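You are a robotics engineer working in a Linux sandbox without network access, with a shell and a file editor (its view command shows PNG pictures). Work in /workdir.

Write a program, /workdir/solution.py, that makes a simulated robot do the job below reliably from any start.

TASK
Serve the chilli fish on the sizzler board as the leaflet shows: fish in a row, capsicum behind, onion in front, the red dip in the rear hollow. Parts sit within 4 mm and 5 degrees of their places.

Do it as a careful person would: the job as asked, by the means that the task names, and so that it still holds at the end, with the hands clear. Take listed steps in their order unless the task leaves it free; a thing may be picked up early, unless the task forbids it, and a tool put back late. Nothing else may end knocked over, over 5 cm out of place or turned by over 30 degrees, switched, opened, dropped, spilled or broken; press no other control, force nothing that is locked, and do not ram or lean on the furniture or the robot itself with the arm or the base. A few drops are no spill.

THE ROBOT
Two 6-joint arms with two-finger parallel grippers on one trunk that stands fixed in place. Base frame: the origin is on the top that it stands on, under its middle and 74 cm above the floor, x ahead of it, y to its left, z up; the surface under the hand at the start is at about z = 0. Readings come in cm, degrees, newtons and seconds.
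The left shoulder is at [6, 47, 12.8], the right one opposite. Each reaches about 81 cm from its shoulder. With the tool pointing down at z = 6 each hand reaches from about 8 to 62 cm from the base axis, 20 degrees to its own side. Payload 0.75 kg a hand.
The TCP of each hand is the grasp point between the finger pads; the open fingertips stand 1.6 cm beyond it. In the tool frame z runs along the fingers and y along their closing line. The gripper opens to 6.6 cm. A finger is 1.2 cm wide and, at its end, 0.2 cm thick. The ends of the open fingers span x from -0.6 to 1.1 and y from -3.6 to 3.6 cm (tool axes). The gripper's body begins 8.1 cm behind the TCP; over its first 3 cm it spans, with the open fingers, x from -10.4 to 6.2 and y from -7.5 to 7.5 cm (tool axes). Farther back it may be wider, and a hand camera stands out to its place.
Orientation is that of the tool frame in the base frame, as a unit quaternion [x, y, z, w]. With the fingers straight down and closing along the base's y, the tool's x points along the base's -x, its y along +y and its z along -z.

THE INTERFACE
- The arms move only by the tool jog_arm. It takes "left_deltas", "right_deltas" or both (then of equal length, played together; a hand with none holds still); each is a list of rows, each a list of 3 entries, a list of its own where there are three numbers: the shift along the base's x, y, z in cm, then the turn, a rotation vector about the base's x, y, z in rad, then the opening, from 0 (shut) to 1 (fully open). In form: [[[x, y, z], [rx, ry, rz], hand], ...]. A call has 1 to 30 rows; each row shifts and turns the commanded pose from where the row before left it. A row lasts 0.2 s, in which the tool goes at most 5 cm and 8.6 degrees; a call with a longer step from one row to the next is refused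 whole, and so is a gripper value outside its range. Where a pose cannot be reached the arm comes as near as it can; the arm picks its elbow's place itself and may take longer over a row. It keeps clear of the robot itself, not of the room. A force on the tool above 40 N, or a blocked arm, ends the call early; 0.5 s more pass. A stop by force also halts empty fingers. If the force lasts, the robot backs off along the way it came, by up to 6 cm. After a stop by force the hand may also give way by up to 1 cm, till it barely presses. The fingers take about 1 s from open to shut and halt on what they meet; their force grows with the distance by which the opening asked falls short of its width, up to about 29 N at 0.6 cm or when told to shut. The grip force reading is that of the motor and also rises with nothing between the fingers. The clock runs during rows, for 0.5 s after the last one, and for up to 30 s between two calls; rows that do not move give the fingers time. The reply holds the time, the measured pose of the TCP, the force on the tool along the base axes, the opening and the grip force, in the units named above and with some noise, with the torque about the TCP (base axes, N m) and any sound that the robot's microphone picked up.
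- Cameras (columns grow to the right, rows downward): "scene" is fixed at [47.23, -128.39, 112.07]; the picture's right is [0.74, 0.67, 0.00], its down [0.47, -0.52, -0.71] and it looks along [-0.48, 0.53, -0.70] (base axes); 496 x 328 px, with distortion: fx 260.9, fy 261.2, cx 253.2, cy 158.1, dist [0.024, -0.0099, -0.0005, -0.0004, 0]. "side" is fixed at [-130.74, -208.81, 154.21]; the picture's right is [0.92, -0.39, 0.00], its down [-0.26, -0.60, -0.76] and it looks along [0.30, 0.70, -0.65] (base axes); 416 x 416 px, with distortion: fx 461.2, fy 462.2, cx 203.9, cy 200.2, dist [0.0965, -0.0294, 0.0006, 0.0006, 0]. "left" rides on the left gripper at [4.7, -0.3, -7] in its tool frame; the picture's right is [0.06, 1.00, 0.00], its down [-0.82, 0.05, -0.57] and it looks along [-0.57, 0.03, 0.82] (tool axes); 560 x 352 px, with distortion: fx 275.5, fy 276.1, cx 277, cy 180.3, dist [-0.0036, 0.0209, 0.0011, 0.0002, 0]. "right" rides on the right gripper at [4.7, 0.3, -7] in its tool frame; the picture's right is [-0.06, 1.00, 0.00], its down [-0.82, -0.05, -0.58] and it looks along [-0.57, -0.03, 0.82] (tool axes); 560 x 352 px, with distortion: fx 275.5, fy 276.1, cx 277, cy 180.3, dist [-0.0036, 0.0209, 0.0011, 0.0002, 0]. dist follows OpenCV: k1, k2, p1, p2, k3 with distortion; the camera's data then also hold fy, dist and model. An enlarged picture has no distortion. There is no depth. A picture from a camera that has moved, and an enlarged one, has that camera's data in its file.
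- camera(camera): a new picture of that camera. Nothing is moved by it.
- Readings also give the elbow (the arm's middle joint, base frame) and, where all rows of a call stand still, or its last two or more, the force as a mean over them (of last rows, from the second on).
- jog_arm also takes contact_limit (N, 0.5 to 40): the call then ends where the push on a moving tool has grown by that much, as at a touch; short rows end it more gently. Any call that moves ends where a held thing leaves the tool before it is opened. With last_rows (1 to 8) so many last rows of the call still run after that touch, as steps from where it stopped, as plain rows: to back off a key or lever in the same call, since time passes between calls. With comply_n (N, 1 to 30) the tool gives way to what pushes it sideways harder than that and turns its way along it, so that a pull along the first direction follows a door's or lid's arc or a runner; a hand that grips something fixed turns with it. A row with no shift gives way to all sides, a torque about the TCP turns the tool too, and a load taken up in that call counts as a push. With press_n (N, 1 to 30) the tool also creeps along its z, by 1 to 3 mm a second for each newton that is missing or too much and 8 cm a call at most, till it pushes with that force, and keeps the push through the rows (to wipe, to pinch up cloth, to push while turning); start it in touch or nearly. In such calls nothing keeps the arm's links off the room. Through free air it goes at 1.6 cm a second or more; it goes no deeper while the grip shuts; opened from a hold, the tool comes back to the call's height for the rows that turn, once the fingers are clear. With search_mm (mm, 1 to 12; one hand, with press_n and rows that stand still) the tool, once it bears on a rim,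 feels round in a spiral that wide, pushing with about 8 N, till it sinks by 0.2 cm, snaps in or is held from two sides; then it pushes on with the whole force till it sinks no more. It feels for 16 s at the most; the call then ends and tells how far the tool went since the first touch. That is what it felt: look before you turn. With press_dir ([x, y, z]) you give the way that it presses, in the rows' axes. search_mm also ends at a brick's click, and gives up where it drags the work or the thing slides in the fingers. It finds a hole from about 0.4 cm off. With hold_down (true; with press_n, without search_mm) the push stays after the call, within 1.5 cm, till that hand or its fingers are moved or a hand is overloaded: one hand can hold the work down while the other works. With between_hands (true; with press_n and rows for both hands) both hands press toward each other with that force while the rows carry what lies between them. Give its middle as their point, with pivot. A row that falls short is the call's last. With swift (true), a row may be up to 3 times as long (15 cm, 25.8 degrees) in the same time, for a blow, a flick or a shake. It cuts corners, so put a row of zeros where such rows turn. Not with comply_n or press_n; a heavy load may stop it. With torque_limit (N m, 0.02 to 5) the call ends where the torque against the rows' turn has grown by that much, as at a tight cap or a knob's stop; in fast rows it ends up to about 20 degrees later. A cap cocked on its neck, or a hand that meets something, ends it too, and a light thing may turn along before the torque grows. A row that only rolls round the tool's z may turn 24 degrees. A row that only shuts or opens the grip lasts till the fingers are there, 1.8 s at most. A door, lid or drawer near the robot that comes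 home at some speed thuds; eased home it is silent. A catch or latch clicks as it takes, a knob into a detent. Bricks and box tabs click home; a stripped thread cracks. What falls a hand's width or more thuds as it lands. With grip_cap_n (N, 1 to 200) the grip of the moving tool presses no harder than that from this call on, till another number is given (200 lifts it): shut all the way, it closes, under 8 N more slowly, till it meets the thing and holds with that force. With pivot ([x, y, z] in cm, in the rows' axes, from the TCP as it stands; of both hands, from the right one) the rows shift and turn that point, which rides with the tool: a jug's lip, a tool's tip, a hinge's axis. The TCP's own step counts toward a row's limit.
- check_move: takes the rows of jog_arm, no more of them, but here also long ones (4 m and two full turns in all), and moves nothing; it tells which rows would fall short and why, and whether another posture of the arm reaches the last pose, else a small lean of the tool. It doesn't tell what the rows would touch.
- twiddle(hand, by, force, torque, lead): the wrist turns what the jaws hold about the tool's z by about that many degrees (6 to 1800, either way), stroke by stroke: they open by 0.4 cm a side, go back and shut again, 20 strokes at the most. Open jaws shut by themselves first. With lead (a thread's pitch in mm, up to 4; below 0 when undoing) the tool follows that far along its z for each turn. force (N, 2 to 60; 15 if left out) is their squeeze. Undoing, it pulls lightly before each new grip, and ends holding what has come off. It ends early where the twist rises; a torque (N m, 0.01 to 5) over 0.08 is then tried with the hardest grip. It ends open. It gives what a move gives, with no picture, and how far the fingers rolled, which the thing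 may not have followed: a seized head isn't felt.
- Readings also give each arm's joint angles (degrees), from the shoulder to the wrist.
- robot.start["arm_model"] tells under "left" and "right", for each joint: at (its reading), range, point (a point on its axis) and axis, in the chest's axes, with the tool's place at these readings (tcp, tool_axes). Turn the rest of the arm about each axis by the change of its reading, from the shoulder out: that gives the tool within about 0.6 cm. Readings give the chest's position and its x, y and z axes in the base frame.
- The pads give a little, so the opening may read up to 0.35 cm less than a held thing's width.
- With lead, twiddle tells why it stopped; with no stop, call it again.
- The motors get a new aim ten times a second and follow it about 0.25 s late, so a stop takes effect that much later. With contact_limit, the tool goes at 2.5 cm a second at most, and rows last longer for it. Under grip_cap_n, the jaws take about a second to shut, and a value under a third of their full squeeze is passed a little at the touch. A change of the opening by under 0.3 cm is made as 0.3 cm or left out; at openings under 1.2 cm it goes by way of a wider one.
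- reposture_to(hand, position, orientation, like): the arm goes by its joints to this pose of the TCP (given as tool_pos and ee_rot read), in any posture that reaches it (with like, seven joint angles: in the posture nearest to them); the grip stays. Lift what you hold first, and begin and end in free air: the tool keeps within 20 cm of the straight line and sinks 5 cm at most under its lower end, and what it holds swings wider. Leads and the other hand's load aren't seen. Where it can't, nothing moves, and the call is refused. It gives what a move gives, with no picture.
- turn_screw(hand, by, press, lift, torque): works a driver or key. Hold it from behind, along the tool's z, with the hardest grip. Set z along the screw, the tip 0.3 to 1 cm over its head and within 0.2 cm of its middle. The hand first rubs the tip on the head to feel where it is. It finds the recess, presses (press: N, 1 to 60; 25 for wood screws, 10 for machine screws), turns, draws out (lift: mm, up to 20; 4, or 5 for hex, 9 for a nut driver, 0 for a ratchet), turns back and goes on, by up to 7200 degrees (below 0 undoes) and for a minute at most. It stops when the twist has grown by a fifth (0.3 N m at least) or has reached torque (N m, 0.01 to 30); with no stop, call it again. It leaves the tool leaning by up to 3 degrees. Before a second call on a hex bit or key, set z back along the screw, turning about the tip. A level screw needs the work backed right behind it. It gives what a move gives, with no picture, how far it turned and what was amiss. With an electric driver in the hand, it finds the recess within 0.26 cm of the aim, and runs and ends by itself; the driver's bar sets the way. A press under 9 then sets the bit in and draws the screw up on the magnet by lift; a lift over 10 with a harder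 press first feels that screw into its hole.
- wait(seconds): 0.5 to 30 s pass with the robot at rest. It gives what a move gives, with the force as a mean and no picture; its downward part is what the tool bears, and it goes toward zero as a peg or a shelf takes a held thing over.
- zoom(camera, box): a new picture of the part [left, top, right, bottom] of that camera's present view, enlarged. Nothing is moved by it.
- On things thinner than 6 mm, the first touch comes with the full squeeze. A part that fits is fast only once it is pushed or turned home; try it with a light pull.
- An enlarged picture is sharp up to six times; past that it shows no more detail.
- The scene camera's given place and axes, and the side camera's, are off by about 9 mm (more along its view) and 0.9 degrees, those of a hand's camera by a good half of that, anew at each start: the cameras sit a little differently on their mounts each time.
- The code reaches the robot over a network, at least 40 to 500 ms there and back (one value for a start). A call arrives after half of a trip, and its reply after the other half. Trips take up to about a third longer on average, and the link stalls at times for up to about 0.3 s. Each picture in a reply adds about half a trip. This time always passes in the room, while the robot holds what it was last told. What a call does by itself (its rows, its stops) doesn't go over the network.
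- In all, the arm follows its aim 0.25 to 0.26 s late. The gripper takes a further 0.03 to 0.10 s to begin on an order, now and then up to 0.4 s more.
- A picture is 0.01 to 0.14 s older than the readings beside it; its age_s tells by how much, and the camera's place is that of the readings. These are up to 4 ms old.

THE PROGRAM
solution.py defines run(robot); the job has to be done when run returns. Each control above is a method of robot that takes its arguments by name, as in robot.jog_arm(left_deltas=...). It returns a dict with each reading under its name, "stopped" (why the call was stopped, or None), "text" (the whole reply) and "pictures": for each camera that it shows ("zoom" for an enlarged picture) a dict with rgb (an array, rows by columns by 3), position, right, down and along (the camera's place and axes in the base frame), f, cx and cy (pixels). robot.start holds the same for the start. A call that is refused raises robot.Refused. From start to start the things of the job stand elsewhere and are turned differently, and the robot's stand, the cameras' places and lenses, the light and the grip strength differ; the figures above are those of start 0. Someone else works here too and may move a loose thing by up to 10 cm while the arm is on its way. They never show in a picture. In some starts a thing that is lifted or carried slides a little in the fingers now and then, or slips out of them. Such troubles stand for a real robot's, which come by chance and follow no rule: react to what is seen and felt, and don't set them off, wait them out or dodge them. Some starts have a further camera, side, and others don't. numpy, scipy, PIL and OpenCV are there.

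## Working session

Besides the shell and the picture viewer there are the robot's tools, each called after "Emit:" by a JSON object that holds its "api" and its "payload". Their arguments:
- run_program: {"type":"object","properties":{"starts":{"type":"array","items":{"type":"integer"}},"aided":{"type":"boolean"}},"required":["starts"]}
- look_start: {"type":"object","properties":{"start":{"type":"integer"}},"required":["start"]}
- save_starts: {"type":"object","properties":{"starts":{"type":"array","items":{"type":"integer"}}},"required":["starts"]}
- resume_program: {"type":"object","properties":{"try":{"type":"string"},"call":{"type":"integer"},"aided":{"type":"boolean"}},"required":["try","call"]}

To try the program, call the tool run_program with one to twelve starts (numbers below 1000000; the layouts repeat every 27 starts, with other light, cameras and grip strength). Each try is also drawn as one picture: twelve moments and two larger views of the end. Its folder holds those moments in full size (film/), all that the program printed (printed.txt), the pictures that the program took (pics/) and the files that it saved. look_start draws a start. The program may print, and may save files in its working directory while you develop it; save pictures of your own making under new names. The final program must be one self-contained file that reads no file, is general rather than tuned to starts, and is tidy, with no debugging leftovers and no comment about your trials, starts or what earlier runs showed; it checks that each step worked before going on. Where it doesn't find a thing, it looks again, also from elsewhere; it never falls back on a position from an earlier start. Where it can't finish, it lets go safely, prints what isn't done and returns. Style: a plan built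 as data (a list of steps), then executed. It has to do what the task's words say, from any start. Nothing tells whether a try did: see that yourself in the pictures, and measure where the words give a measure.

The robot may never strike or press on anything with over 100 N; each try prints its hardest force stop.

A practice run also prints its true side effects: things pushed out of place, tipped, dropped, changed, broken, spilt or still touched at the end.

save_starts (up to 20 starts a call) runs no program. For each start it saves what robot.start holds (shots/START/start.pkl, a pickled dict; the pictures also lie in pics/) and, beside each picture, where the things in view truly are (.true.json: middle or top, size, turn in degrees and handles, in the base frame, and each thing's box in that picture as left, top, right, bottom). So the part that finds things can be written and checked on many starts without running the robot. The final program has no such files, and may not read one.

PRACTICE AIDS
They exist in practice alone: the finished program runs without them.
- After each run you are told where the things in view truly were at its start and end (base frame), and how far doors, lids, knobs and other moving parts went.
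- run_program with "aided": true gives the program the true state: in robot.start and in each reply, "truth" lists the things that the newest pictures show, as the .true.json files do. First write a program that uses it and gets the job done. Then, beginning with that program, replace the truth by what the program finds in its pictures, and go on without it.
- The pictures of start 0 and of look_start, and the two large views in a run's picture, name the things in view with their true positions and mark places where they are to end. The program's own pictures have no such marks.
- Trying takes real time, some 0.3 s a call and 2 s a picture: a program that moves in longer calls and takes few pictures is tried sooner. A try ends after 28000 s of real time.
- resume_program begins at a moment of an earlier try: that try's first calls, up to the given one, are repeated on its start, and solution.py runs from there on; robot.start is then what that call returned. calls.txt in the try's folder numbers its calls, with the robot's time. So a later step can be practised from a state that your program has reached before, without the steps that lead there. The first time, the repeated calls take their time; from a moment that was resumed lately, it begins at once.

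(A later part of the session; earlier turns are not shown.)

```bash
cd /workdir; cat src/65_route.py src/70_work.py src/80_plan.py
```

```text
# ------------------------------------------------------------------ choosing grips and ways

# A place for a thing: its pose on the bearer that it is measured against, and what using it costs in a plan.
Station = collections.namedtuple("Station", "bearer frame cost")
Leg = collections.namedtuple("Leg", "arm grip start end cost")

LEG_COST = 5.0
BOARD_RESTS = [(9.2, -7.7), (9.6, 8.2)]
TRAY_RESTS = [(x, y) for x in (-7.5, 0, 7.5) for y in (-10, -3.5, 3.5, 10)]


def rests(scene, thing, relief):
    """Free, level places on the board and the trays where a thing can wait for another grip."""
    spots = [(bearer, spot) for bearer in scene.all("board") for spot in BOARD_RESTS]
    spots += [(bearer, spot) for bearer in scene.all("tray") for spot in TRAY_RESTS]
    inside = np.vstack([thing.kind.cloud * share for share in (1.1, 0.7, 0.4)])
    floors, stations = Relief([bearer.levels() for bearer in scene.bearers(thing.kind)]), []
    for bearer, spot in spots:
        for yaw in range(0, 360, 30):
            frame = bearer.frame @ flat(*spot, 0, yaw)
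            frame[2, 3] = floors.top(frame[:3, 3])
            footprint = place(frame, inside)
            even = relief.top(footprint, 0.35).max() - floors.top(place(frame, inside * 0.6)).min() < 0.05
            if even and frame[2, 3] in (np.float32(0.4), 2.0):
                stations.append(Station(bearer, frame, 0.0))
    return stations


def room_costs(kind, frames, grips, relief):
    """For grips on a thing at some poses, the index of the most room that the hand finds; len(ROOMS) for none."""
    rooms = np.full(len(grips), len(ROOMS))
    for index in reversed(range(len(ROOMS))):
        chosen = np.flatnonzero(rooms == index + 1)
        points = kind.hands[index][grips[chosen]] @ frames[chosen, :3, :3].transpose(0, 2, 1) + frames[chosen, None, :3, 3]
        clear = (points[..., 2] + kind.brush > relief.top(points, ROOMS[index].keep) + 0.12).all(1)
        rooms[chosen[clear]] = index
    return rooms


def room_for(kind, frame, grip, relief):
    index = room_costs(kind, frame[None], np.array([[other is grip for other in kind.grips].index(True)]), relief)[0]
    return ROOMS[index] if index < len(ROOMS) else None


def shunned(tools, mishaps):
    """A cost on tool poses near those at which something went wrong."""
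    cost = np.zeros(tools.shape[:-2])
    for mishap in mishaps:
        distance = np.linalg.norm(tools[..., :3, 3] - mishap[:3, 3], axis=-1)
        twist = np.linalg.norm(tools[..., :3, :3] - mishap[:3, :3], axis=(-2, -1))
        cost += 2.5 * np.exp(-(distance / 0.7) ** 2 - (twist / 0.4) ** 2)
    return cost


def first_leg(scene, arms, thing, goal, mishaps):
    """The first pick and put of the cheapest route that takes a thing to a station, by way of rests if need be."""
    kind, relief = thing.kind, scene.relief(thing)
    turns = [flat(yaw=yaw) for yaw in np.arange(kind.turns) * 360 / kind.turns]
    stations = [Station(None, thing.frame @ spin, np.inf) for spin in turns]
    stations += [goal._replace(frame=goal.frame @ spin) for spin in turns] + rests(scene, thing, relief)
    starts, goals = slice(0, len(turns)), slice(len(turns), 2 * len(turns))
    frames = np.array([station.frame for station in stations])
    tools = frames[:, None] @ np.array([grip.tool for grip in kind.grips])
    costs = np.array([2 * np.maximum(arm.strain(tools), arm.strain(moved(tools, 5 * UP))) for arm in arms])
    where, which = np.nonzero(np.isfinite(costs).any(0))
    rooms = np.concatenate([room_costs(kind, frames[where[first:first + 4000]], which[first:first + 4000], relief)
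                            for first in range(0, len(where) + 1, 4000)])
    costs[:, where, which] += np.array([room.cost for room in ROOMS] + [np.inf])[rooms]
    costs += shunned(tools, mishaps) + [grip.cost / 2 + LEG_COST / 2 for grip in kind.grips]
    extra = np.array([station.cost for station in stations])
    to_go = np.full(len(stations), np.inf)
    for _ in range(4):
        to_go[goals] = 0
        onward = costs + (to_go + extra)[:, None]
        to_go = (costs + onward.min(1, keepdims=True)).min((0, 2))
    total = costs[:, starts] + onward.min(1, keepdims=True)
    arm, start, grip = np.unravel_index(total.argmin(), total.shape)
    return Leg(arms[arm], kind.grips[grip], frames[start], stations[onward[arm, :, grip].argmin()], total.min())


# ------------------------------------------------------------------ the work

# Places for the hands, as x, y to the hand's own side, yaw toward that side, and lean.
PARK = (26, 40, 0, 0)
SURVEYS = [[(22, 12, 0, -12), (38, 16, 0, -6), (41, 34, 0, -6), (24, 32, 0, -12), (25, 52, 0, -12), (41, 52, 0, -6)],
           [(32, 58, 0, -12), (34, 46, 70, -6), (34, 42, -70, -6), (32, 24, -90, -6), (30, 8, -90, -6), (30, 6, 0, -6)]]
# Where the hands look at the board from, as x, y to the hand's own side and z, to calibrate the joints.
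BOARD_LOOKS = [(-4, 36, 14), (2, 28, 24), (10, 24, 16), (0, 10, 14), (-14, 6, 13), (-12, 18, 25), (-18, 24, 13)]


def slide_of(tool):
    """The way up that runs along the fingers' faces."""
    return unit(UP - tool[2, 1] * tool[:3, 1])


class Waiter:
    """Serves things with both arms, one arm at a time."""

    def __init__(self, robot):
        self.arms = [Arm(robot, side) for side in ("left", "right")]
        self.scene = None
        self.load = None            # the thing in hand, the arm, and the thing's pose in the tool frame
        self.aim = None             # the tool pose last tried
        self.mishaps = []

    # Looking round.

    def stand(self, arm, x, y, yaw, lean):
        arm.drift = np.eye(4)
        goal = tool_pose((x, arm.sign * y, 23), arm.sign * yaw, lean)
        if self.scene is None:
            arm.follow([arm.drawn_in(tool) for tool in arm.way(goal, 3.0)[1:]])
        else:
            self.travel(arm, goal)

    def park(self, arm):
        if apart(arm.pose, flat(PARK[0], arm.sign * PARK[1])) > 3:
            self.stand(arm, *PARK)

    def sweep(self, places):
        views = []
        for arm, other in (self.arms, self.arms[::-1]):
            self.park(other)
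            arm.set_gap(FULL_GAP)
            for spot in places:
                self.stand(arm, *spot)
                views.append(arm.look())
        return views

    def calibrate(self):
        """Finds how the cameras sit and how far the joints' readings are off, and takes in the scene."""
        views = self.sweep(SURVEYS[0])
        for arm in self.arms:
            share = calibrate_mount(arm, [view for view in views if view.arm is arm])
            note("mount", arm.side, "%.2f" % share)  #DBG
            if share < 0.6:
                raise Trouble("the %s camera does not show the fingers as it should" % arm.side)
        for view in views:
            view.update()
        board, score = Overhead(views, "wood", 2.0).find(36.6, 22, range(-180, 0, 3), 1)[0]
        if score < 0.3:
            raise Trouble("the board is not to be seen")
        for arm, other in (self.arms[::-1], self.arms):
            self.park(other)
            for x, y, z in BOARD_LOOKS:
                spot, target = place(flat(*board[:3, 3]), [(x, arm.sign * y, z), (0, arm.sign * 4, 2)])
                toward = target - spot
                lean = np.clip(np.degrees(np.arctan2(np.hypot(*toward[:2]) + 4, 7 - toward[2])) - 28, -12, 15)
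                goal = arm.drawn_in(tool_pose(spot, np.degrees(np.arctan2(toward[1], toward[0])), lean))
                if arm.strain(moved(goal, -0.5 * UP)) <= 1 or arm.strain(goal) <= 1:
                    arm.follow([arm.drawn_in(tool) for tool in arm.way(goal, 3.0)[1:]])
                    views.append(arm.look())
        board, shares = calibrate_joints(views, board)
        note("board", board[:2, 3], yaw_of(board), np.array(shares), *(np.degrees(arm.bias) for arm in self.arms))  #DBG
        if np.median(shares) < 0.6:
            raise Trouble("the views of the board do not agree")
        self.survey(views)

    def survey(self, views=None):
        """Takes in the whole scene anew; looks again from elsewhere if something is missing."""
        views = views or self.sweep(SURVEYS[0])
        self.scene = Scene(views)
        if self.scene.missing():
            self.scene = Scene(views + self.sweep(SURVEYS[1]))
        note("survey, missing", self.scene.missing())  #DBG

    def glance(self, arm, spot, bearer):
        """A new view, aligned with the bearer round a spot. Tells also whether that showed where it should."""
        view = arm.look()
        dishes = [dish for dish in self.scene.all("dish") if dish in self.served and bearer.kind.name == "board"]
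        for dish in dishes:
            self.scene.align(view, dish, spot)
        return view, self.scene.align(view, bearer, spot) or bearer.kind.name == "tray"

    def bearer_of(self, thing):
        spot = place(thing.frame, thing.kind.middle)
        return min(self.scene.bearers(thing.kind), key=lambda bearer: (max(bearer.outside(spot), 0), -bearer.frame[2, 3]))

    def watch(self, arm, thing):
        """Measures a standing thing and its neighbours from where the hand is."""
        spot = place(thing.frame, thing.kind.middle)
        view, aligned = self.glance(arm, spot, self.bearer_of(thing))
        height = self.scene.track(thing, view)
        note("   watch", thing.kind.name, "%.2f %d" % thing.found[1:], thing.frame[:3, 3], "%.1f" % yaw_of(thing.frame), height, truly(view, thing))  #DBG
        if height is None or not aligned:
            raise Trouble("the %s is not where it was" % (thing.kind.name if aligned else self.bearer_of(thing).kind.name))
        for other in self.scene.things:
            if other is not thing and not other.kind.bears and other not in self.served and other.outside(spot) < 6:
                self.scene.track(other, view, 0.4)
        arm.drift = moved(arm.drift, -height * UP)

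    def inspect(self, thing):
        """Brings a hand's camera over a thing and measures it."""
        spot = place(thing.frame, thing.kind.cloud.mean(0) * [1, 1, 0] + UP)
        distance = 12 + 0.6 * np.ptp(thing.kind.cloud[:, 0])
        choices = []
        for arm in self.arms:
            for yaw in range(0, 360, 15):
                for lean in (0, -8, 10, 20, 30):
                    tool = tool_pose(spot, yaw, lean) @ pose(-arm.mount[:3, 3] - distance * np.array([-0.3, 0, 0.95]))
                    way = np.linalg.norm(offset(arm.pose, tool) * [1, 1, 1, 10, 10, 10])
                    choices.append((2 * arm.strain(tool) + abs(lean + 3) / 15 + way / 25 + shunned(tool, self.mishaps), arm, tool))
        cost, arm, self.aim = min(choices, key=lambda choice: choice[0])
        if np.isinf(cost):
            raise Trouble("the %s is out of reach" % thing.kind.name)
        self.take_over(arm)
        self.travel(arm, self.aim)
        self.watch(arm, thing)

    # Moving.

    def take_over(self, arm):
        for other in self.arms:
            if other is not arm:
                self.park(other)

    def travel(self, arm, goal, step=2.5):
        """Takes the hand and what it holds to a pose, or as near above it as keeps them clear of everything."""
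        points, margin = hand_cloud(arm.gap, arm.gap), 1.5
        if self.load:
            points, margin = np.vstack([points, place(self.load.hold, self.load.thing.kind.cloud)]), 1.0
        relief = self.scene.relief(self.load and self.load.thing)
        tools = arm.way(goal, step)
        lifts = []
        for tool in tools:
            spots = place(arm.drawn_in(moved(tool, 3 * UP)), points) - 3 * UP
            lifts.append(max((relief.top(spots, 1.2) + margin - spots[:, 2]).max(), 0))
        lifts = ndimage.maximum_filter1d(lifts, 3)
        if lifts[0] > 0.3:
            arm.follow(arm.way(arm.drawn_in(moved(tools[0], lifts[0] * UP)), 1.5)[1:])
        if apart(arm.pose, goal) > 8:
            arm.drift = np.eye(4)
        tools = [arm.drawn_in(moved(tool, lift * UP)) for tool, lift in zip(tools, lifts)]
        arm.follow(tools[1:])
        if arm.miss(tools[-1]) > 0.8:
            arm.go(tools[-1], within=0.8)

    def pick(self, arm, thing, grip):
        kind = thing.kind
        self.aim = thing.frame @ grip.tool
        self.take_over(arm)
        self.travel(arm, self.aim @ pose((0, 0, -6)))
        self.watch(arm, thing)
        room = room_for(kind, thing.frame, grip, self.scene.relief(thing))
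        if room is None:
            raise Trouble("there is no room for the fingers at the %s" % kind.name)
        arm.set_gap(opening(grip, room))
        above = kind.cloud[:, 2].max() + 0.5 - place(grip.tool, TIP)[2]
        for height, step in ((max(above, 1.5), 1.5), (0, 0.6)):
            tool = thing.frame @ grip.tool
            arm.go(moved(tool, height * slide_of(tool)), step, 0.12, 2)
            self.watch(arm, thing)
        self.aim = thing.frame @ grip.tool
        note("  at", room, offset(arm.pose, self.aim), arm.force)  #DBG
        if arm.miss(self.aim) > 0.15:
            arm.go(self.aim, 0.3, 0.1, 1)
        if arm.pose[2, 3] - self.aim[2, 3] > 0.3:
            raise Trouble("the fingers do not get down beside the %s" % kind.name)
        arm.set_gap(0, grip_cap_n=kind.force)
        note("  shut", arm.gap, grip.width, arm.reply[arm.side + "_finger_force"])  #DBG
        if not max(grip.width - 0.75, 0.2) < arm.gap < grip.width + 0.35:
            raise Trouble("the fingers did not close on the %s as they should" % kind.name)
        self.load = Load(arm, thing, grip, inverse(arm.pose) @ thing.frame, Station(self.bearer_of(thing), thing.frame, 0))
        lever = np.linalg.norm(kind.cloud - grip.pinch, axis=1).max()
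        arm.go(arm.drawn_in(moved(arm.pose, (0.8 + 0.3 * lever) * UP)), 0.8)
        self.feel(arm.look())

    def feel(self, view):
        """Measures how the thing in hand lies between the fingers."""
        arm, thing, grip, hold, _ = self.load
        if arm.gap < max(grip.width - 1.2, 0.15):
            raise Trouble("the %s has left the fingers" % thing.kind.name)
        kind, guess, fits = thing.kind, view.tool @ hold, []
        turn_sigma = (0.04, 0.04, 0.001) if kind.turns > 1 else (0.08, 0.08, 0.08)
        sigma = (0.1, 0.1, 0.1, 0.08, 0.08, 0.03) if kind.bears else (0.3, 0.3, 0.15, *turn_sigma)
        sag = unit(np.cross(place(guess, kind.cloud.mean(0)) - place(guess, grip.pinch), -UP))
        for angle in (0, 7, 14, -7, 21, -14, 28, -21):
            swung = shifted(guess @ pose(grip.pinch), np.r_[0, 0, 0, sag * np.radians(angle)]) @ pose(-grip.pinch)
            fits.append(fit(kind.shape, [view], swung, sigma, 0.7, (), grip.pinch))
            if fits[-1].share > 0.75:
                break
        found = max(fits, key=lambda found: found.share)
        note("   feel", len(fits), "%.2f %d" % found[1:], offset(guess @ pose(grip.pinch), found.frame @ pose(grip.pinch)) * [1, 1, 1, 57, 57, 57], "tilt %.1f gap %.2f" % (tilt_of(found.frame), arm.gap), truly(view, thing, found.frame))  #DBG
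        if found.share < 0.4:
            raise Trouble("the %s does not lie in the fingers as it should" % kind.name)
        self.load = self.load._replace(hold=inverse(view.tool) @ found.frame)

    def setting(self, frame):
        """The tool pose that sets the thing in hand down at a pose, and how much higher it first touches."""
        arm, thing, grip, hold, _ = self.load
        held = frame @ grip.tool @ hold
        level = levelled(held, grip.pinch)
        if thing.kind.turns > 1:
            frame = frame @ flat(yaw=yaw_of(level) - yaw_of(frame))
            return moved(held @ inverse(hold), frame[:3, 3] - level[:3, 3]), 0.0
        return frame @ inverse(level) @ held @ inverse(hold), level[2, 3] - place(held, thing.kind.cloud)[:, 2].min()

    def put(self, station):
        arm, thing, grip, _, _ = self.load
        kind, frame = thing.kind, station.frame
        self.aim = frame @ grip.tool
        self.travel(arm, self.setting(frame)[0])
        for stage in ("over", "near", "down"):
            view, aligned = self.glance(arm, place(frame, grip.pinch * [1, 1, 0]), station.bearer)
            if not aligned:
                raise Trouble("the %s is not where it was" % station.bearer.kind.name)
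            self.feel(view)
            tool, touch = self.setting(frame)
            note("  put", stage, offset(arm.pose, tool) * [1, 1, 1, 57, 57, 57], "%.2f" % touch)  #DBG
            if stage == "over":
                arm.go(arm.drawn_in(moved(tool, max(arm.pose[2, 3] - tool[2, 3], touch + 1) * UP)), 1.0, 0.15, 2)
            elif stage == "near":
                arm.go(moved(tool, (touch + 0.85) * UP), 0.8, 0.08, 3)
            else:
                if arm.miss(moved(tool, (arm.pose[2, 3] - tool[2, 3]) * UP)) > 0.08:
                    arm.go(moved(tool, (touch + 0.8) * UP), 0.3, 0.06, 2)
                arm.go(moved(tool, kind.drop * UP), 0.4, 0.3, 1)
        note("  set", offset(arm.pose, tool) * [1, 1, 1, 57, 57, 57], arm.force)  #DBG
        room = room_for(kind, frame, grip, self.scene.relief(thing)) or ROOMS[-1]
        arm.set_gap(max(opening(grip, room), arm.gap + 0.6))
        thing.frame, self.load = frame, None
        self.withdraw(arm)

    def withdraw(self, arm):
        arm.follow(arm.way(moved(arm.pose, 2.8 * slide_of(arm.pose)), 0.6)[1:])

    def let_go(self):
        """After trouble: sets down what is still held where it came from, and lifts the hands clear."""
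        if self.load and self.load.arm.gap > 0.2:
            arm, _, _, _, origin = self.load
            tool = self.setting(origin.frame)[0]
            try:
                self.travel(arm, tool)
                arm.go(tool, 0.5, 0.3, 1)
            except Trouble:
                pass
        self.load = None
        for arm in self.arms:
            if arm.pose[2, 3] < 15:
                arm.set_gap(max(arm.grip * FULL_GAP, arm.gap + 0.6))
                arm.follow([arm.drawn_in(tool) for tool in arm.way(moved(arm.pose, 5 * slide_of(arm.pose)), 1.0)[1:]])

    # Serving.

    def goal(self, step):
        bearer = self.scene.one(step.on)
        return Station(bearer, bearer.frame @ step.seat, 0.0)

    def choose(self, step):
        """The thing for a step: the one at its place, or else the loose one that is easiest to bring there."""
        goal = self.goal(step)
        loose = [thing for thing in self.scene.all(step.what) if thing not in self.served]
        if not loose:
            raise Trouble("no %s is to be seen" % step.what)
        near = min(loose, key=lambda thing: apart(thing.frame, goal.frame))
        if len(loose) == 1 or apart(near.frame, goal.frame) < 3.5:
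            return near
        return min(loose, key=lambda thing: first_leg(self.scene, self.arms, thing, goal, self.mishaps).cost
                   + apart(thing.frame, goal.frame) / 50)

    def serve(self, step, slack):
        """Brings a thing to its place and checks it there; slack widens what is let pass."""
        thing = self.choose(step)
        for moves in range(7):
            self.inspect(thing)
            goal = self.goal(step)
            shift = apart(thing.frame, goal.frame)
            twist = abs(wrap(yaw_of(thing.frame) - yaw_of(goal.frame))) * (thing.kind.turns == 1)
            note("CHECK", step.what, moves, "%.2f %.1f" % (shift, twist), "t=%d" % self.arms[0].reply["t"])  #DBG
            ease = min(1 + slack + 0.2 * max(moves - 2, 0), 1.7)
            if shift < ease * step.shift and twist < ease * step.twist:
                return thing
            leg = first_leg(self.scene, self.arms, thing, goal, self.mishaps)
            if np.isinf(leg.cost):
                raise Trouble("there is no way to bring the %s to its place" % step.what)
            note("LEG", leg.arm.side, leg.grip.pinch, leg.grip.width, "tip %.2f lean %d" % (place(leg.grip.tool, TIP)[2], tilt_of(leg.grip.tool @ pose(rotation=DOWN))), "cost %.1f" % leg.cost, leg.start[:2, 3], "->", leg.end.frame[:3, 3], "%d" % yaw_of(leg.end.frame))  #DBG
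            thing.frame = leg.start
            self.pick(leg.arm, thing, leg.grip)
            self.put(leg.end)
        raise Trouble("the %s does not stay in its place" % step.what)


Load = collections.namedtuple("Load", "arm thing grip hold origin")


# ------------------------------------------------------------------ the plan

# What goes on what, its seat there, and how many cm and degrees it may be off.
Step = collections.namedtuple("Step", "what on seat shift twist")

PLAN = [
    Step("dish", "board", DISH_SEAT, 0.2, 1.2),
    *(Step("fish", "dish", flat(4.1 * slot, 0, 0.45, 90), 0.2, 2.5) for slot in range(-2, 3)),
    *(Step("capsicum", "dish", flat(x, 4.1, 0.45), 0.2, 2.5) for x in (-4.5, 4.5)),
    *(Step("onion", "dish", flat(x, -4.1, 0.45), 0.2, 2.5) for x in (-4.5, 4.5)),
    *(Step(dip, "board", flat(*HOLLOWS[dip], 1.4), 0.2, 2.5) for dip in ("soy dip", "chilli dip")),
    Step("spoon", "board", SPOON_SEAT, 0.2, 2.0),
    Step("lime", "board", flat(*HOLLOWS["lime"], 1.4), 0.2, 2.5),
]


def run(robot):
    waiter = Waiter(robot)
    waiter.served = []
    waiter.calibrate()
    for slack in (0, 0.6):
        waiter.served = []
        for number, step in enumerate(PLAN):
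            for attempt in range(3):
                try:
                    waiter.served.append(waiter.serve(step, slack))
                    break
                except Trouble as trouble:
                    note("TROUBLE", step.what, trouble)  #DBG
                    waiter.mishaps.append(waiter.aim)
                    waiter.let_go()
                    waiter.survey()
                    waiter.served = []
                    for done in PLAN[:number]:
                        waiter.served.append(waiter.choose(done))
            else:
                print("not done:", step.what)
                return
    for arm in waiter.arms:
        waiter.park(arm)
```

```bash
cd /workdir; cat dev/mk2.sh dev/log.py dev/dbg.py dev/show.py dev/lib.py dev/c8.py dev/b2.py; ls runs runs/014*
```

```text
#!/bin/bash
cd /workdir; cat src/[1-8]*.py dev/log.py dev/dbg.py $1 > solution.py; python3 -m py_compile solution.py
import pickle, time
class Logged:
    def __init__(s,robot):
        s._r=robot;s.start=robot.start;s.Refused=robot.Refused;s.log=[];s.tag=None
        s._add('start',{},robot.start)
    def _add(s,n,kw,o):
        c={k:v for k,v in o.items() if k!='pictures'}
        c['pictures']={k:{a:b for a,b in p.items() if a!='rgb'} for k,p in o.get('pictures',{}).items()}
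        s.log.append(dict(call=n,kw=kw,out=c,tag=s.tag))
    def __getattr__(s,n):
        f=getattr(s._r,n)
        def g(**kw):
            o=f(**kw);s._add(n,kw,o);return o
        return g
    def dump(s):
        pickle.dump(s.log,open('log.pkl','wb'))
np.set_printoptions(precision=2,suppress=True,linewidth=200)
def note(*a):
    with open('notes.txt','a') as f: print(*[('%.2f'%x if isinstance(x,float) else x) for x in a],file=f)
def truly(view,thing,frame=None):
    """truth of the thing relative to the true board, against the belief relative to the believed board"""
    r=view.arm.robot;T=r.log[-1]['out'].get('truth')
    if not T: return ''
    for t in T:
        if 'board' in t['name']: r.board=t
    frame=thing.frame if frame is None else frame;kind=thing.kind
    C=[t for t in T if kind.name in t['name']]
    if not C or not r.board: return ''
    B=W[0].scene.one('board').frame;M=B@inverse(flat(*r.board['centre'][:2],0,r.board['yaw']))
    c=place(frame,[0,0,kind.cloud[:,2].max()/2]);t=min(C,key=lambda t:np.linalg.norm(place(M,t['centre'])-c))
    return 'TRUE-est %s yaw %.1f tilt %s pic %d'%(place(M,t['centre'])-c,wrap(t['yaw']+yaw_of(M)-yaw_of(frame)),t['tilt'],len(r.log)-1)
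W=[]
_init=Waiter.__init__
def _i(s,robot): W.append(s);_init(s,robot)
Waiter.__init__=_i
_run=run
def run(robot):
    robot=Logged(robot);robot.board=None
    for t in robot.start.get('truth',[]):
        if 'board' in t['name']: robot.board=t
    try: _run(robot)
    except Exception:
        import traceback;note(traceback.format_exc());raise
    finally: robot.dump()
FITS=[]
_fit=fit
def fit(shape,views,guess,sigma,reach=.5,others=(),pivot=(0,0,0)):
    r=_fit(shape,views,guess,sigma,reach,others,pivot)
    if len(views)==1:
        v=views[0];FITS.append(dict(i=len(v.arm.robot.log)-1,kind=[k for k in KINDS if KINDS[k].shape is shape][0],guess=guess,sigma=sigma,reach=reach,others=[np.float32(cv2.convexHull(np.float32(v.project(o)))) for o in others if v.local(o)[:,2].min()>1],pivot=pivot,found=tuple(r),frame=v.frame,tool=v.tool,mount=v.arm.mount))
    return r
_dump=Logged.dump
def _d(s): _dump(s);pickle.dump(FITS,open('fits.pkl','wb'))
Logged.dump=_d
_go=Arm.go
def _g(s,goal,*a,**k):
    try: _go(s,goal,*a,**k)
    except Trouble:
        note('GO FAILED',len(s.robot.log),offset(s.pose,goal)*[1,1,1,57,57,57],goal[:3,3],s.force,s.strain(goal),np.degrees(s.reading));raise
Arm.go=_g
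from lib import *
def views_of(run):
    log=load(run);arms=mkarms(log);F=pickle.load(open(run+'/fits.pkl','rb'));return log,arms,F
def view_at(log,arms,f):
    e=log[f['i']];a=arms[e['kw']['camera']];a.mount=f['mount'];v=mkview(e,arms);v.frame=f['frame'];v.tool=f['tool']
    for h in f['others']: pass
    return v
def overlay(log,arms,F,i,k=1.5,col=None):
    fs=[f for f in F if f['i']==i];v=view_at(log,arms,fs[0])
    im=img(v) if col is None else cv2.cvtColor(np.uint8(np.clip(v.colour(col),0,1)*255),cv2.COLOR_GRAY2BGR)
    im=cv2.resize(im,None,fx=k,fy=k,interpolation=cv2.INTER_CUBIC)
    for f in fs:
        v.frame=f['frame'];sh=KINDS[f['kind']].shape;fr=f['found'][0];P,N=sh.outline(v,fr)
        mask=np.zeros(v.hidden.shape,np.uint8)
        for h in f['others']: cv2.fillConvexPoly(mask,np.int32(np.clip(h,-2000,2000)),1)
        m=match_outline(sh,v,fr,4,np.maximum(v.hidden,cv2.dilate(mask,np.ones((5,5),np.uint8))))
        dots(im,v.project(place(fr,P)),(255,80,0),k);dots(im,m.pixels,(0,255,0),k)
    cv2.putText(im,str(i),(5,18),0,.6,(255,255,255),2);return im
if __name__=='__main__':
    run=sorted(glob.glob('runs/*'+sys.argv[1]))[-1];log,arms,F=views_of(run)
    I=[int(x) for x in sys.argv[2:]];grid([overlay(log,arms,F,i) for i in I],2 if len(I)>1 else 1)
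import glob,pickle,json,sys,time
for f in sorted(glob.glob('/workdir/src/[1-8]*.py')): exec(compile(open(f).read(),f,'exec'))
np.set_printoptions(precision=2,suppress=True,linewidth=170)
from an import load
class Fake:
    def __init__(s,start): s.start=start
def rgb(p): return dict(p,rgb=cv2.imread(p['file'])[...,::-1].copy())
def mkview(e,arms,h=None):
    h=h or e['kw']['camera'];a=arms[h];a.read(e.get('state',e['out']));P=e['out']['pictures'];v=View(rgb(P.get('zoom') or P[h]),a);v.file=(P.get('zoom') or P[h])['file'];v.tag=e['tag'];return v
def mkarms(log):
    r=Fake(log[0]['out']);return {h:Arm(r,h) for h in('left','right')}
def img(v,gamma=.8): return (255*(np.clip(v.rgb[...,::-1],0,255)/255)**gamma).astype(np.uint8).copy()
def grid(ims,cols,out='pics/m.png',sc=1):
    h=max(i.shape[0] for i in ims);w=max(i.shape[1] for i in ims);M=np.zeros(((len(ims)+cols-1)//cols*h,cols*w,3),np.uint8)
    for k,i in enumerate(ims): M[k//cols*h:k//cols*h+i.shape[0],k%cols*w:k%cols*w+i.shape[1]]=i if i.ndim==3 else i[...,None]
    cv2.imwrite(out,cv2.resize(M,None,fx=sc,fy=sc,interpolation=cv2.INTER_AREA))
def dots(im,uv,c=(0,255,0),k=1):
    for p in uv:
        if abs(p).max()<5000: cv2.circle(im,(int(round((p[0]+.5)*k-.5)),int(round((p[1]+.5)*k-.5))),1 if k>1 else 0,c,-1)
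def recal(run):
    """arms calibrated offline + all views (cached calibration)"""
    import os
    log=load(run);arms=mkarms(log)
    E=[e for e in log[1:] if e['call'] in('camera','zoom') and e['kw']['camera'] in arms]
    V=[mkview(e,arms) for e in E]
    f=run+'/cal.pkl'
    if not os.path.exists(f):
        C=[v for v in V if v.tag in('survey','calib',None)]
        for a in arms.values(): calibrate_mount(a,[v for v in C if v.arm is a][:6])
        for v in C: v.update()
        b,sc=Overhead(C,'wood',2).find(36.6,22,range(-120,-59,3),1)[0]
        b,sh=calibrate_joints(C,b)
        pickle.dump(({h:(a.mount,a.bias) for h,a in arms.items()},b),open(f,'wb'))
    c,b=pickle.load(open(f,'rb'))
    for h,a in arms.items(): a.mount,a.bias=c[h]
    for v,e in zip(V,E): v.update();v.e=e
    return log,arms,V,b
def topview(v,frame,hx,hy,z,s=30,gamma=.7):
    x,y=np.meshgrid(np.arange(-hx,hx,1/s),-np.arange(-hy,hy,1/s))
    P=place(frame,np.stack([x,y,0*x+z],-1));uv=v.project(P).astype(np.float32)
    return cv2.remap(img(v,gamma),uv[...,0],uv[...,1],cv2.INTER_CUBIC)
def tpose(t,foot=False): return flat(*t['centre'][:2],t['foot_top_z'][0] if foot else t['centre'][2],t['yaw'])
from lib import *
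import lib
from b2 import things
log=load('runs/013_start7');arms=list(mkarms(log).values())
def scene_of(n):
    S=Scene.__new__(Scene);S.things=[];T=things(n)
    for k in KINDS.values():
        for t in T:
            if k.name in t['name']: S.things.append(Thing(k,tpose(t,True)))
    D=S.one('dish');S.things.append(Thing(KINDS['tray'],D.frame@flat(0,-3.7,-.4,-90)))
    S.fixtures=[S.leaflet_levels()];return S
if __name__=='__main__':
  for n in map(int,sys.argv[1:]):
    S=scene_of(n);done=[];s='';t0=time.time()
    for st in PLAN:
        b=S.one(st.on);G=Station(b,b.frame@st.seat,0.)
        L=[t for t in S.all(st.what) if t not in done]
        if not L: s+=' |none';continue
        t=min(L,key=lambda t:first_leg(S,arms,t,G,[]).cost) if len(L)>1 else L[0]
        s+=' |'+st.what[:3]
        for k in range(4):
            g=first_leg(S,arms,t,G,[])
            if np.isinf(g.cost): s+=' FAIL';break
            if k==0: s+='%.0f'%g.cost
            s+=' %s%d%s'%(g.arm.side[0],round(tilt_of(g.grip.tool@pose(rotation=DOWN))),'' if g.end.bearer is b and apart(g.end.frame,G.frame)<.1 else '>'+g.end.bearer.kind.name[0])
            t.frame=g.end.frame
            if apart(t.frame,G.frame)<.1: break
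        t.frame=G.frame;done.append(t)
    print(n,'%.0fs'%(time.time()-t0),s,flush=True)
from lib import *
def things(n):
    s=pickle.load(open(f'shots/{n}/start.pkl','rb'));T=[]
    for f in glob.glob(f'shots/{n}/**/*.true.json',recursive=True):
        X=json.load(open(f));X=X if isinstance(X,list) else X.get('things',X)
        for t in X:
            if not any(t['centre']==u['centre'] for u in T): T.append(t)
    return T
if __name__=='__main__':
  for n in range(27):
    T=things(n);tr=[t for t in T if 'white' in t['name']];P=[t for t in T if any(k in t['name'] for k in('fish','chunk','spoon'))]
    out=[]
    for t in P:
        f=tpose(t);cl=[]
        for ax in(0,1):
            w=t['size'][ax]/2
            pts=np.array([[s*a,b] for s in(1,-1) for a in np.linspace(w-.3,w+1.05,6) for b in(-.8,0,.8)]);pts=pts if ax==0 else pts[:,::-1]
            W=place(f,at_height(pts,0));d=9
            if tr:
                l=np.abs(place(inverse(tpose(tr[0])),W)[:,:2])-[12,15];e=l.max(1);d=np.maximum(e,-e-.6).min()
            d2=9
            for u in P:
                if u is not t:
                    l=np.abs(place(inverse(tpose(u)),W)[:,:2])-np.array(u['size'][:2])/2*([1,.5] if 'spoon' in u['name'] else 1);d2=min(d2,l.max(1).min())
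            cl.append((round(d,1),round(d2,1)))
        sp='spoon' in t['name']
        if (not sp and min(cl[0])<.15) or t['tilt'] or t['foot_top_z'][0]!=.4: out.append(f"{t['name'].split()[-2][:4]} z{t['foot_top_z'][0]} t{t['tilt']} {cl if not sp else ''}")
    d=[np.hypot(t['centre'][0]-6,t['centre'][1]+47) for t in P]
    print(n,len(P),'r %.0f-%.0f'%(min(d),max(d)),' | '.join(out).replace('np.float64',''))
runs:
002_start1
004_start0
005_start0
006_start25
007_start25
008_start1
008_start18
008_start7
008_start8
009_start25
010_start25
011_start25
012_start25
013_start16
013_start18
013_start21
013_start24
013_start26
013_start7
013_start8
013_start9
014_start25

runs/014_start25:
calls.txt
film
film.png
log.pkl
notes.txt
pics
printed.txt
solution.py
```

View /workdir/runs/014_start25/film.png

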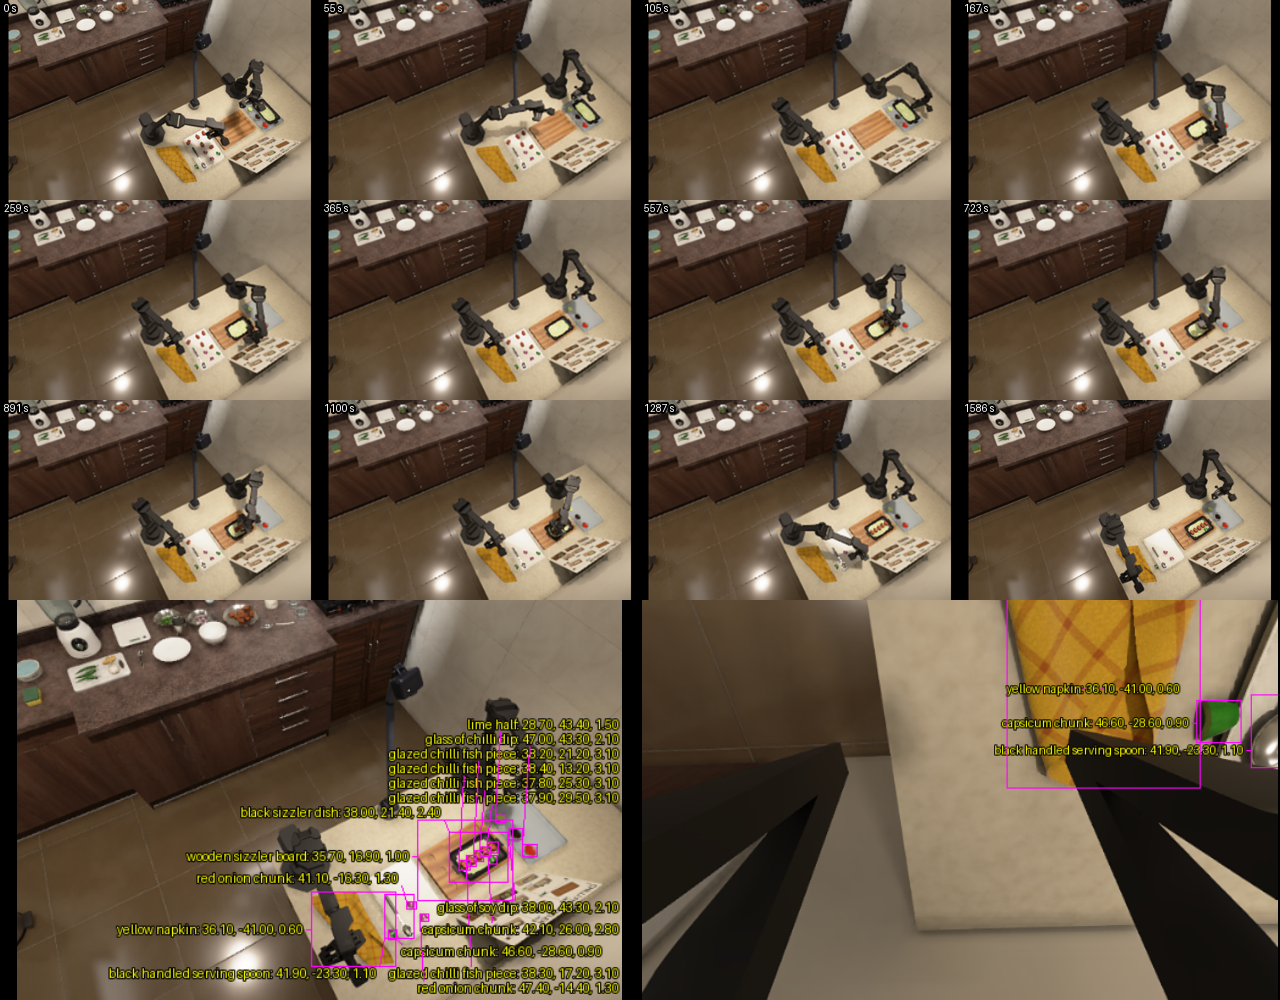

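```bash
cd /workdir; grep -nE '^(CHECK|LEG|TROUBLE|GO)' runs/014_start25/notes.txt | cut -c1-150; cat dev/an.py | head -30
```

```text
34:CHECK dish 0 33.19 88.4 t=92
35:LEG left [0.   6.75 1.3 ] 0.70 tip 0.59 lean 18 cost 6.2 [37.51 54.5 ] -> [38.16 21.32  1.4 ] -89
57:CHECK dish 1 0.64 0.1 t=134
58:LEG left [0.   6.75 1.3 ] 0.70 tip 0.59 lean 18 cost 6.2 [38.34 21.93] -> [38.16 21.32  1.4 ] -89
80:CHECK dish 2 0.37 0.1 t=173
81:LEG left [0.   6.75 1.3 ] 0.70 tip 0.59 lean 18 cost 6.2 [38.28 21.67] -> [38.16 21.32  1.4 ] -89
103:CHECK dish 3 0.36 0.4 t=211
104:LEG left [0.   6.75 1.3 ] 0.70 tip 0.59 lean 18 cost 6.2 [38.34 21.63] -> [38.16 21.32  1.4 ] -89
126:CHECK dish 4 0.56 0.4 t=251
127:LEG left [0.   6.75 1.3 ] 0.70 tip 0.59 lean 18 cost 6.2 [38.36 21.84] -> [38.16 21.32  1.4 ] -89
149:CHECK dish 5 0.56 0.4 t=286
150:LEG left [0.   6.75 1.3 ] 0.70 tip 0.59 lean 18 cost 6.2 [37.99 21.85] -> [38.16 21.32  1.4 ] -89
158:TROUBLE dish the fingers do not get down beside the dish
190:CHECK dish 0 0.15 0.2 t=356
193:CHECK fish 0 39.44 11.7 t=364
194:LEG left [0.  0.2 1.3] 4.55 tip 0.81 lean 19 cost 6.0 [26.52 -8.51] -> [37.69 29.32  1.85] 1
216:CHECK fish 1 0.05 0.4 t=420
219:CHECK fish 0 41.67 14.6 t=429
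220:LEG left [0.  0.2 1.3] 4.55 tip 0.90 lean 29 cost 7.6 [ 26.58 -14.92] -> [37.77 25.22  1.85] 1
242:CHECK fish 1 0.58 4.7 t=477
243:LEG left [0.  0.2 1.3] 4.55 tip 0.60 lean 0 cost 5.0 [37.66 25.79] -> [37.77 25.22  1.85] 1
265:CHECK fish 2 0.30 2.7 t=522
266:LEG left [0.  0.2 1.3] 4.55 tip 0.60 lean 0 cost 5.0 [37.68 24.93] -> [37.77 25.22  1.85] 1
288:CHECK fish 3 0.21 0.2 t=557
291:CHECK fish 0 30.84 91.3 t=566
292:LEG right [0.  0.2 1.3] 4.55 tip 0.60 lean 0 cost 11.0 [39.28 -9.68] -> [26.95 -8.23  0.4 ] 29
295:TROUBLE fish the right hand does not get where it should
327:CHECK fish 0 30.83 91.2 t=618
328:LEG right [0.  0.2 1.3] 4.55 tip 0.60 lean 0 cost 11.0 [39.19 -9.65] -> [26.83 -8.24  0.4 ] 29
350:CHECK fish 1 31.36 23.1 t=618
351:LEG left [0.  0.2 1.3] 4.55 tip 0.70 lean 10 cost 6.0 [26.67 -8.16] -> [37.84 21.14  1.85] 1
373:CHECK fish 2 0.50 5.4 t=736
374:LEG left [0.  0.2 1.3] 4.55 tip 0.60 lean 0 cost 5.0 [37.65 21.61] -> [37.84 21.14  1.85] 1
396:CHECK fish 3 0.18 2.9 t=780
399:CHECK fish 0 32.58 6.3 t=788
400:LEG right [0.  0.2 1.3] 4.55 tip 0.60 lean 0 cost 11.0 [ 33.8  -15.27] -> [26.83 -8.24  0.4 ] 29
422:CHECK fish 1 27.74 28.0 t=788
423:LEG left [0.  0.2 1.3] 4.55 tip 0.81 lean 19 cost 6.0 [26.91 -8.41] -> [37.93 17.05  1.85] 1
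445:CHECK fish 2 0.43 12.5 t=882
446:LEG left [0.  0.2 1.3] 4.55 tip 0.60 lean 0 cost 5.0 [37.94 17.47] -> [37.93 17.05  1.85] 1
468:CHECK fish 3 0.18 1.0 t=926
471:CHECK fish 0 38.82 64.5 t=931
472:LEG right [0.   0.08 1.3 ] 3.30 tip 0.60 lean 0 cost 11.2 [ 26.73 -24.19] -> [26.83 -8.24  0.4 ] 29
494:CHECK fish 1 24.36 30.0 t=931
495:LEG left [0.  0.2 1.3] 4.55 tip 0.81 lean 19 cost 6.0 [26.73 -8.64] -> [38.02 12.95  1.85] 1
517:CHECK fish 2 0.47 14.5 t=1027
518:LEG left [0.  0.2 1.3] 4.55 tip 0.60 lean 0 cost 5.0 [38.03 13.41] -> [38.02 12.95  1.85] 1
540:CHECK fish 3 0.02 3.7 t=1078
541:LEG left [0.  0.2 1.3] 4.55 tip 0.60 lean 0 cost 5.0 [38.03 12.97] -> [38.02 12.95  1.85] 1
563:CHECK fish 4 0.09 3.7 t=1115
564:LEG left [0.  0.2 1.3] 4.55 tip 0.60 lean 0 cost 5.0 [38.06 12.86] -> [38.02 12.95  1.85] 1
586:CHECK fish 5 0.22 4.1 t=1154
587:LEG left [0.  0.2 1.3] 4.55 tip 0.60 lean 0 cost 5.0 [38.13 12.75] -> [38.02 12.95  1.85] 1
609:CHECK fish 6 0.05 4.5 t=1189
610:LEG left [0.  0.2 1.3] 4.55 tip 0.60 lean 0 cost 5.0 [38.04 12.99] -> [38.02 12.95  1.85] 1
630:TROUBLE fish the fish does not stay in its place
662:CHECK fish 0 0.15 0.4 t=1278
665:CHECK capsicum 0 34.00 126.9 t=1283
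666:LEG left [0.   0.25 0.8 ] 3.60 tip 0.65 lean 29 cost 10.5 [46.03 -8.  ] -> [41.84 25.75  1.85] -88
671:TROUBLE capsicum the capsicum is not where it was
703:CHECK capsicum 0 33.69 127.2 t=1334
704:LEG right [0.  0.  1.4] 2.45 tip 0.71 lean 19 cost 11.2 [46.16 -7.67] -> [27.9   7.36  2.  ] 91
730:CHECK capsicum 1 23.40 177.8 t=1334
731:LEG left [0.   0.25 0.8 ] 3.60 tip 0.35 lean 0 cost 5.2 [27.82  7.01] -> [41.84 25.74  1.85] -88
735:TROUBLE capsicum the left hand does not get where it should
768:CHECK capsicum 0 23.18 178.2 t=1490
769:LEG left [0.   0.25 0.8 ] 3.60 tip 0.45 lean 10 cost 5.5 [27.78  7.3 ] -> [41.84 25.73  1.85] -88
794:CHECK capsicum 1 0.21 2.0 t=1528
795:LEG left [0.   0.25 0.8 ] 3.60 tip 0.35 lean 0 cost 5.2 [42.05 25.73] -> [41.84 25.73  1.85] -88
798:TROUBLE capsicum the left hand does not get where it should
import cv2,json,glob,pickle,numpy as np
from scipy.spatial.transform import Rotation as Rot
from scipy.ndimage import map_coordinates as mc, gaussian_filter as gf
from scipy.optimize import least_squares
np.set_printoptions(precision=3,suppress=True,linewidth=170)
def load(run):
    log=pickle.load(open(run+'/log.pkl','rb'))
    fs=[f for f in sorted(glob.glob(run+'/pics/*.png'),key=lambda f:int(f.split('/')[-1].split('_')[0])) if not f.split('/')[-1].startswith('000')]
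    k=0;last=log[0]['out']
    for e in log[1:]:
        if 'left_tool_pos' in e['out']: last=e['out']
        e['state']=last
        for c,p in e['out']['pictures'].items():
            assert c in fs[k],(c,fs[k]);p['file']=fs[k];k+=1
    for c,p in log[0]['out']['pictures'].items(): p['file']=run+f'/pics/000_{c}.png'
    return log
class Pic:
    def __init__(s,p):
        s.file=p['file'];im=cv2.imread(p['file'])[...,::-1].copy();s.f=p['f'];s.c=np.array([p['cx'],p['cy']])
        if 'dist' in p:
            K=np.array([[p['f'],0,p['cx']],[0,p['fy'],p['cy']],[0,0,1]]);K2=K.copy();K2[1,1]=p['f']
            m=cv2.initUndistortRectifyMap(K,np.array(p['dist'],float),None,K2,im.shape[1::-1],cv2.CV_32FC1)
            im=cv2.remap(im,*m,cv2.INTER_CUBIC,borderMode=cv2.BORDER_REPLICATE)
        s.rgb=im;s.R=Rot.from_matrix(np.array([p['right'],p['down'],p['along']]).T).as_matrix();s.p=np.array(p['position'],float)
        s.R0=s.R.copy();s.p0=s.p.copy()
    def proj(s,X,R=None,p=None):
        R=s.R if R is None else R;p=s.p if p is None else p
        c=(X-p)@R;return c[...,:2]/c[...,2:]*s.f+s.c
    def back(s,uv,z):
        uv=np.asarray(uv,float);d=np.concatenate([(uv-s.c)/s.f,np.ones(uv.shape[:-1]+(1,))],-1)@s.R.T
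```

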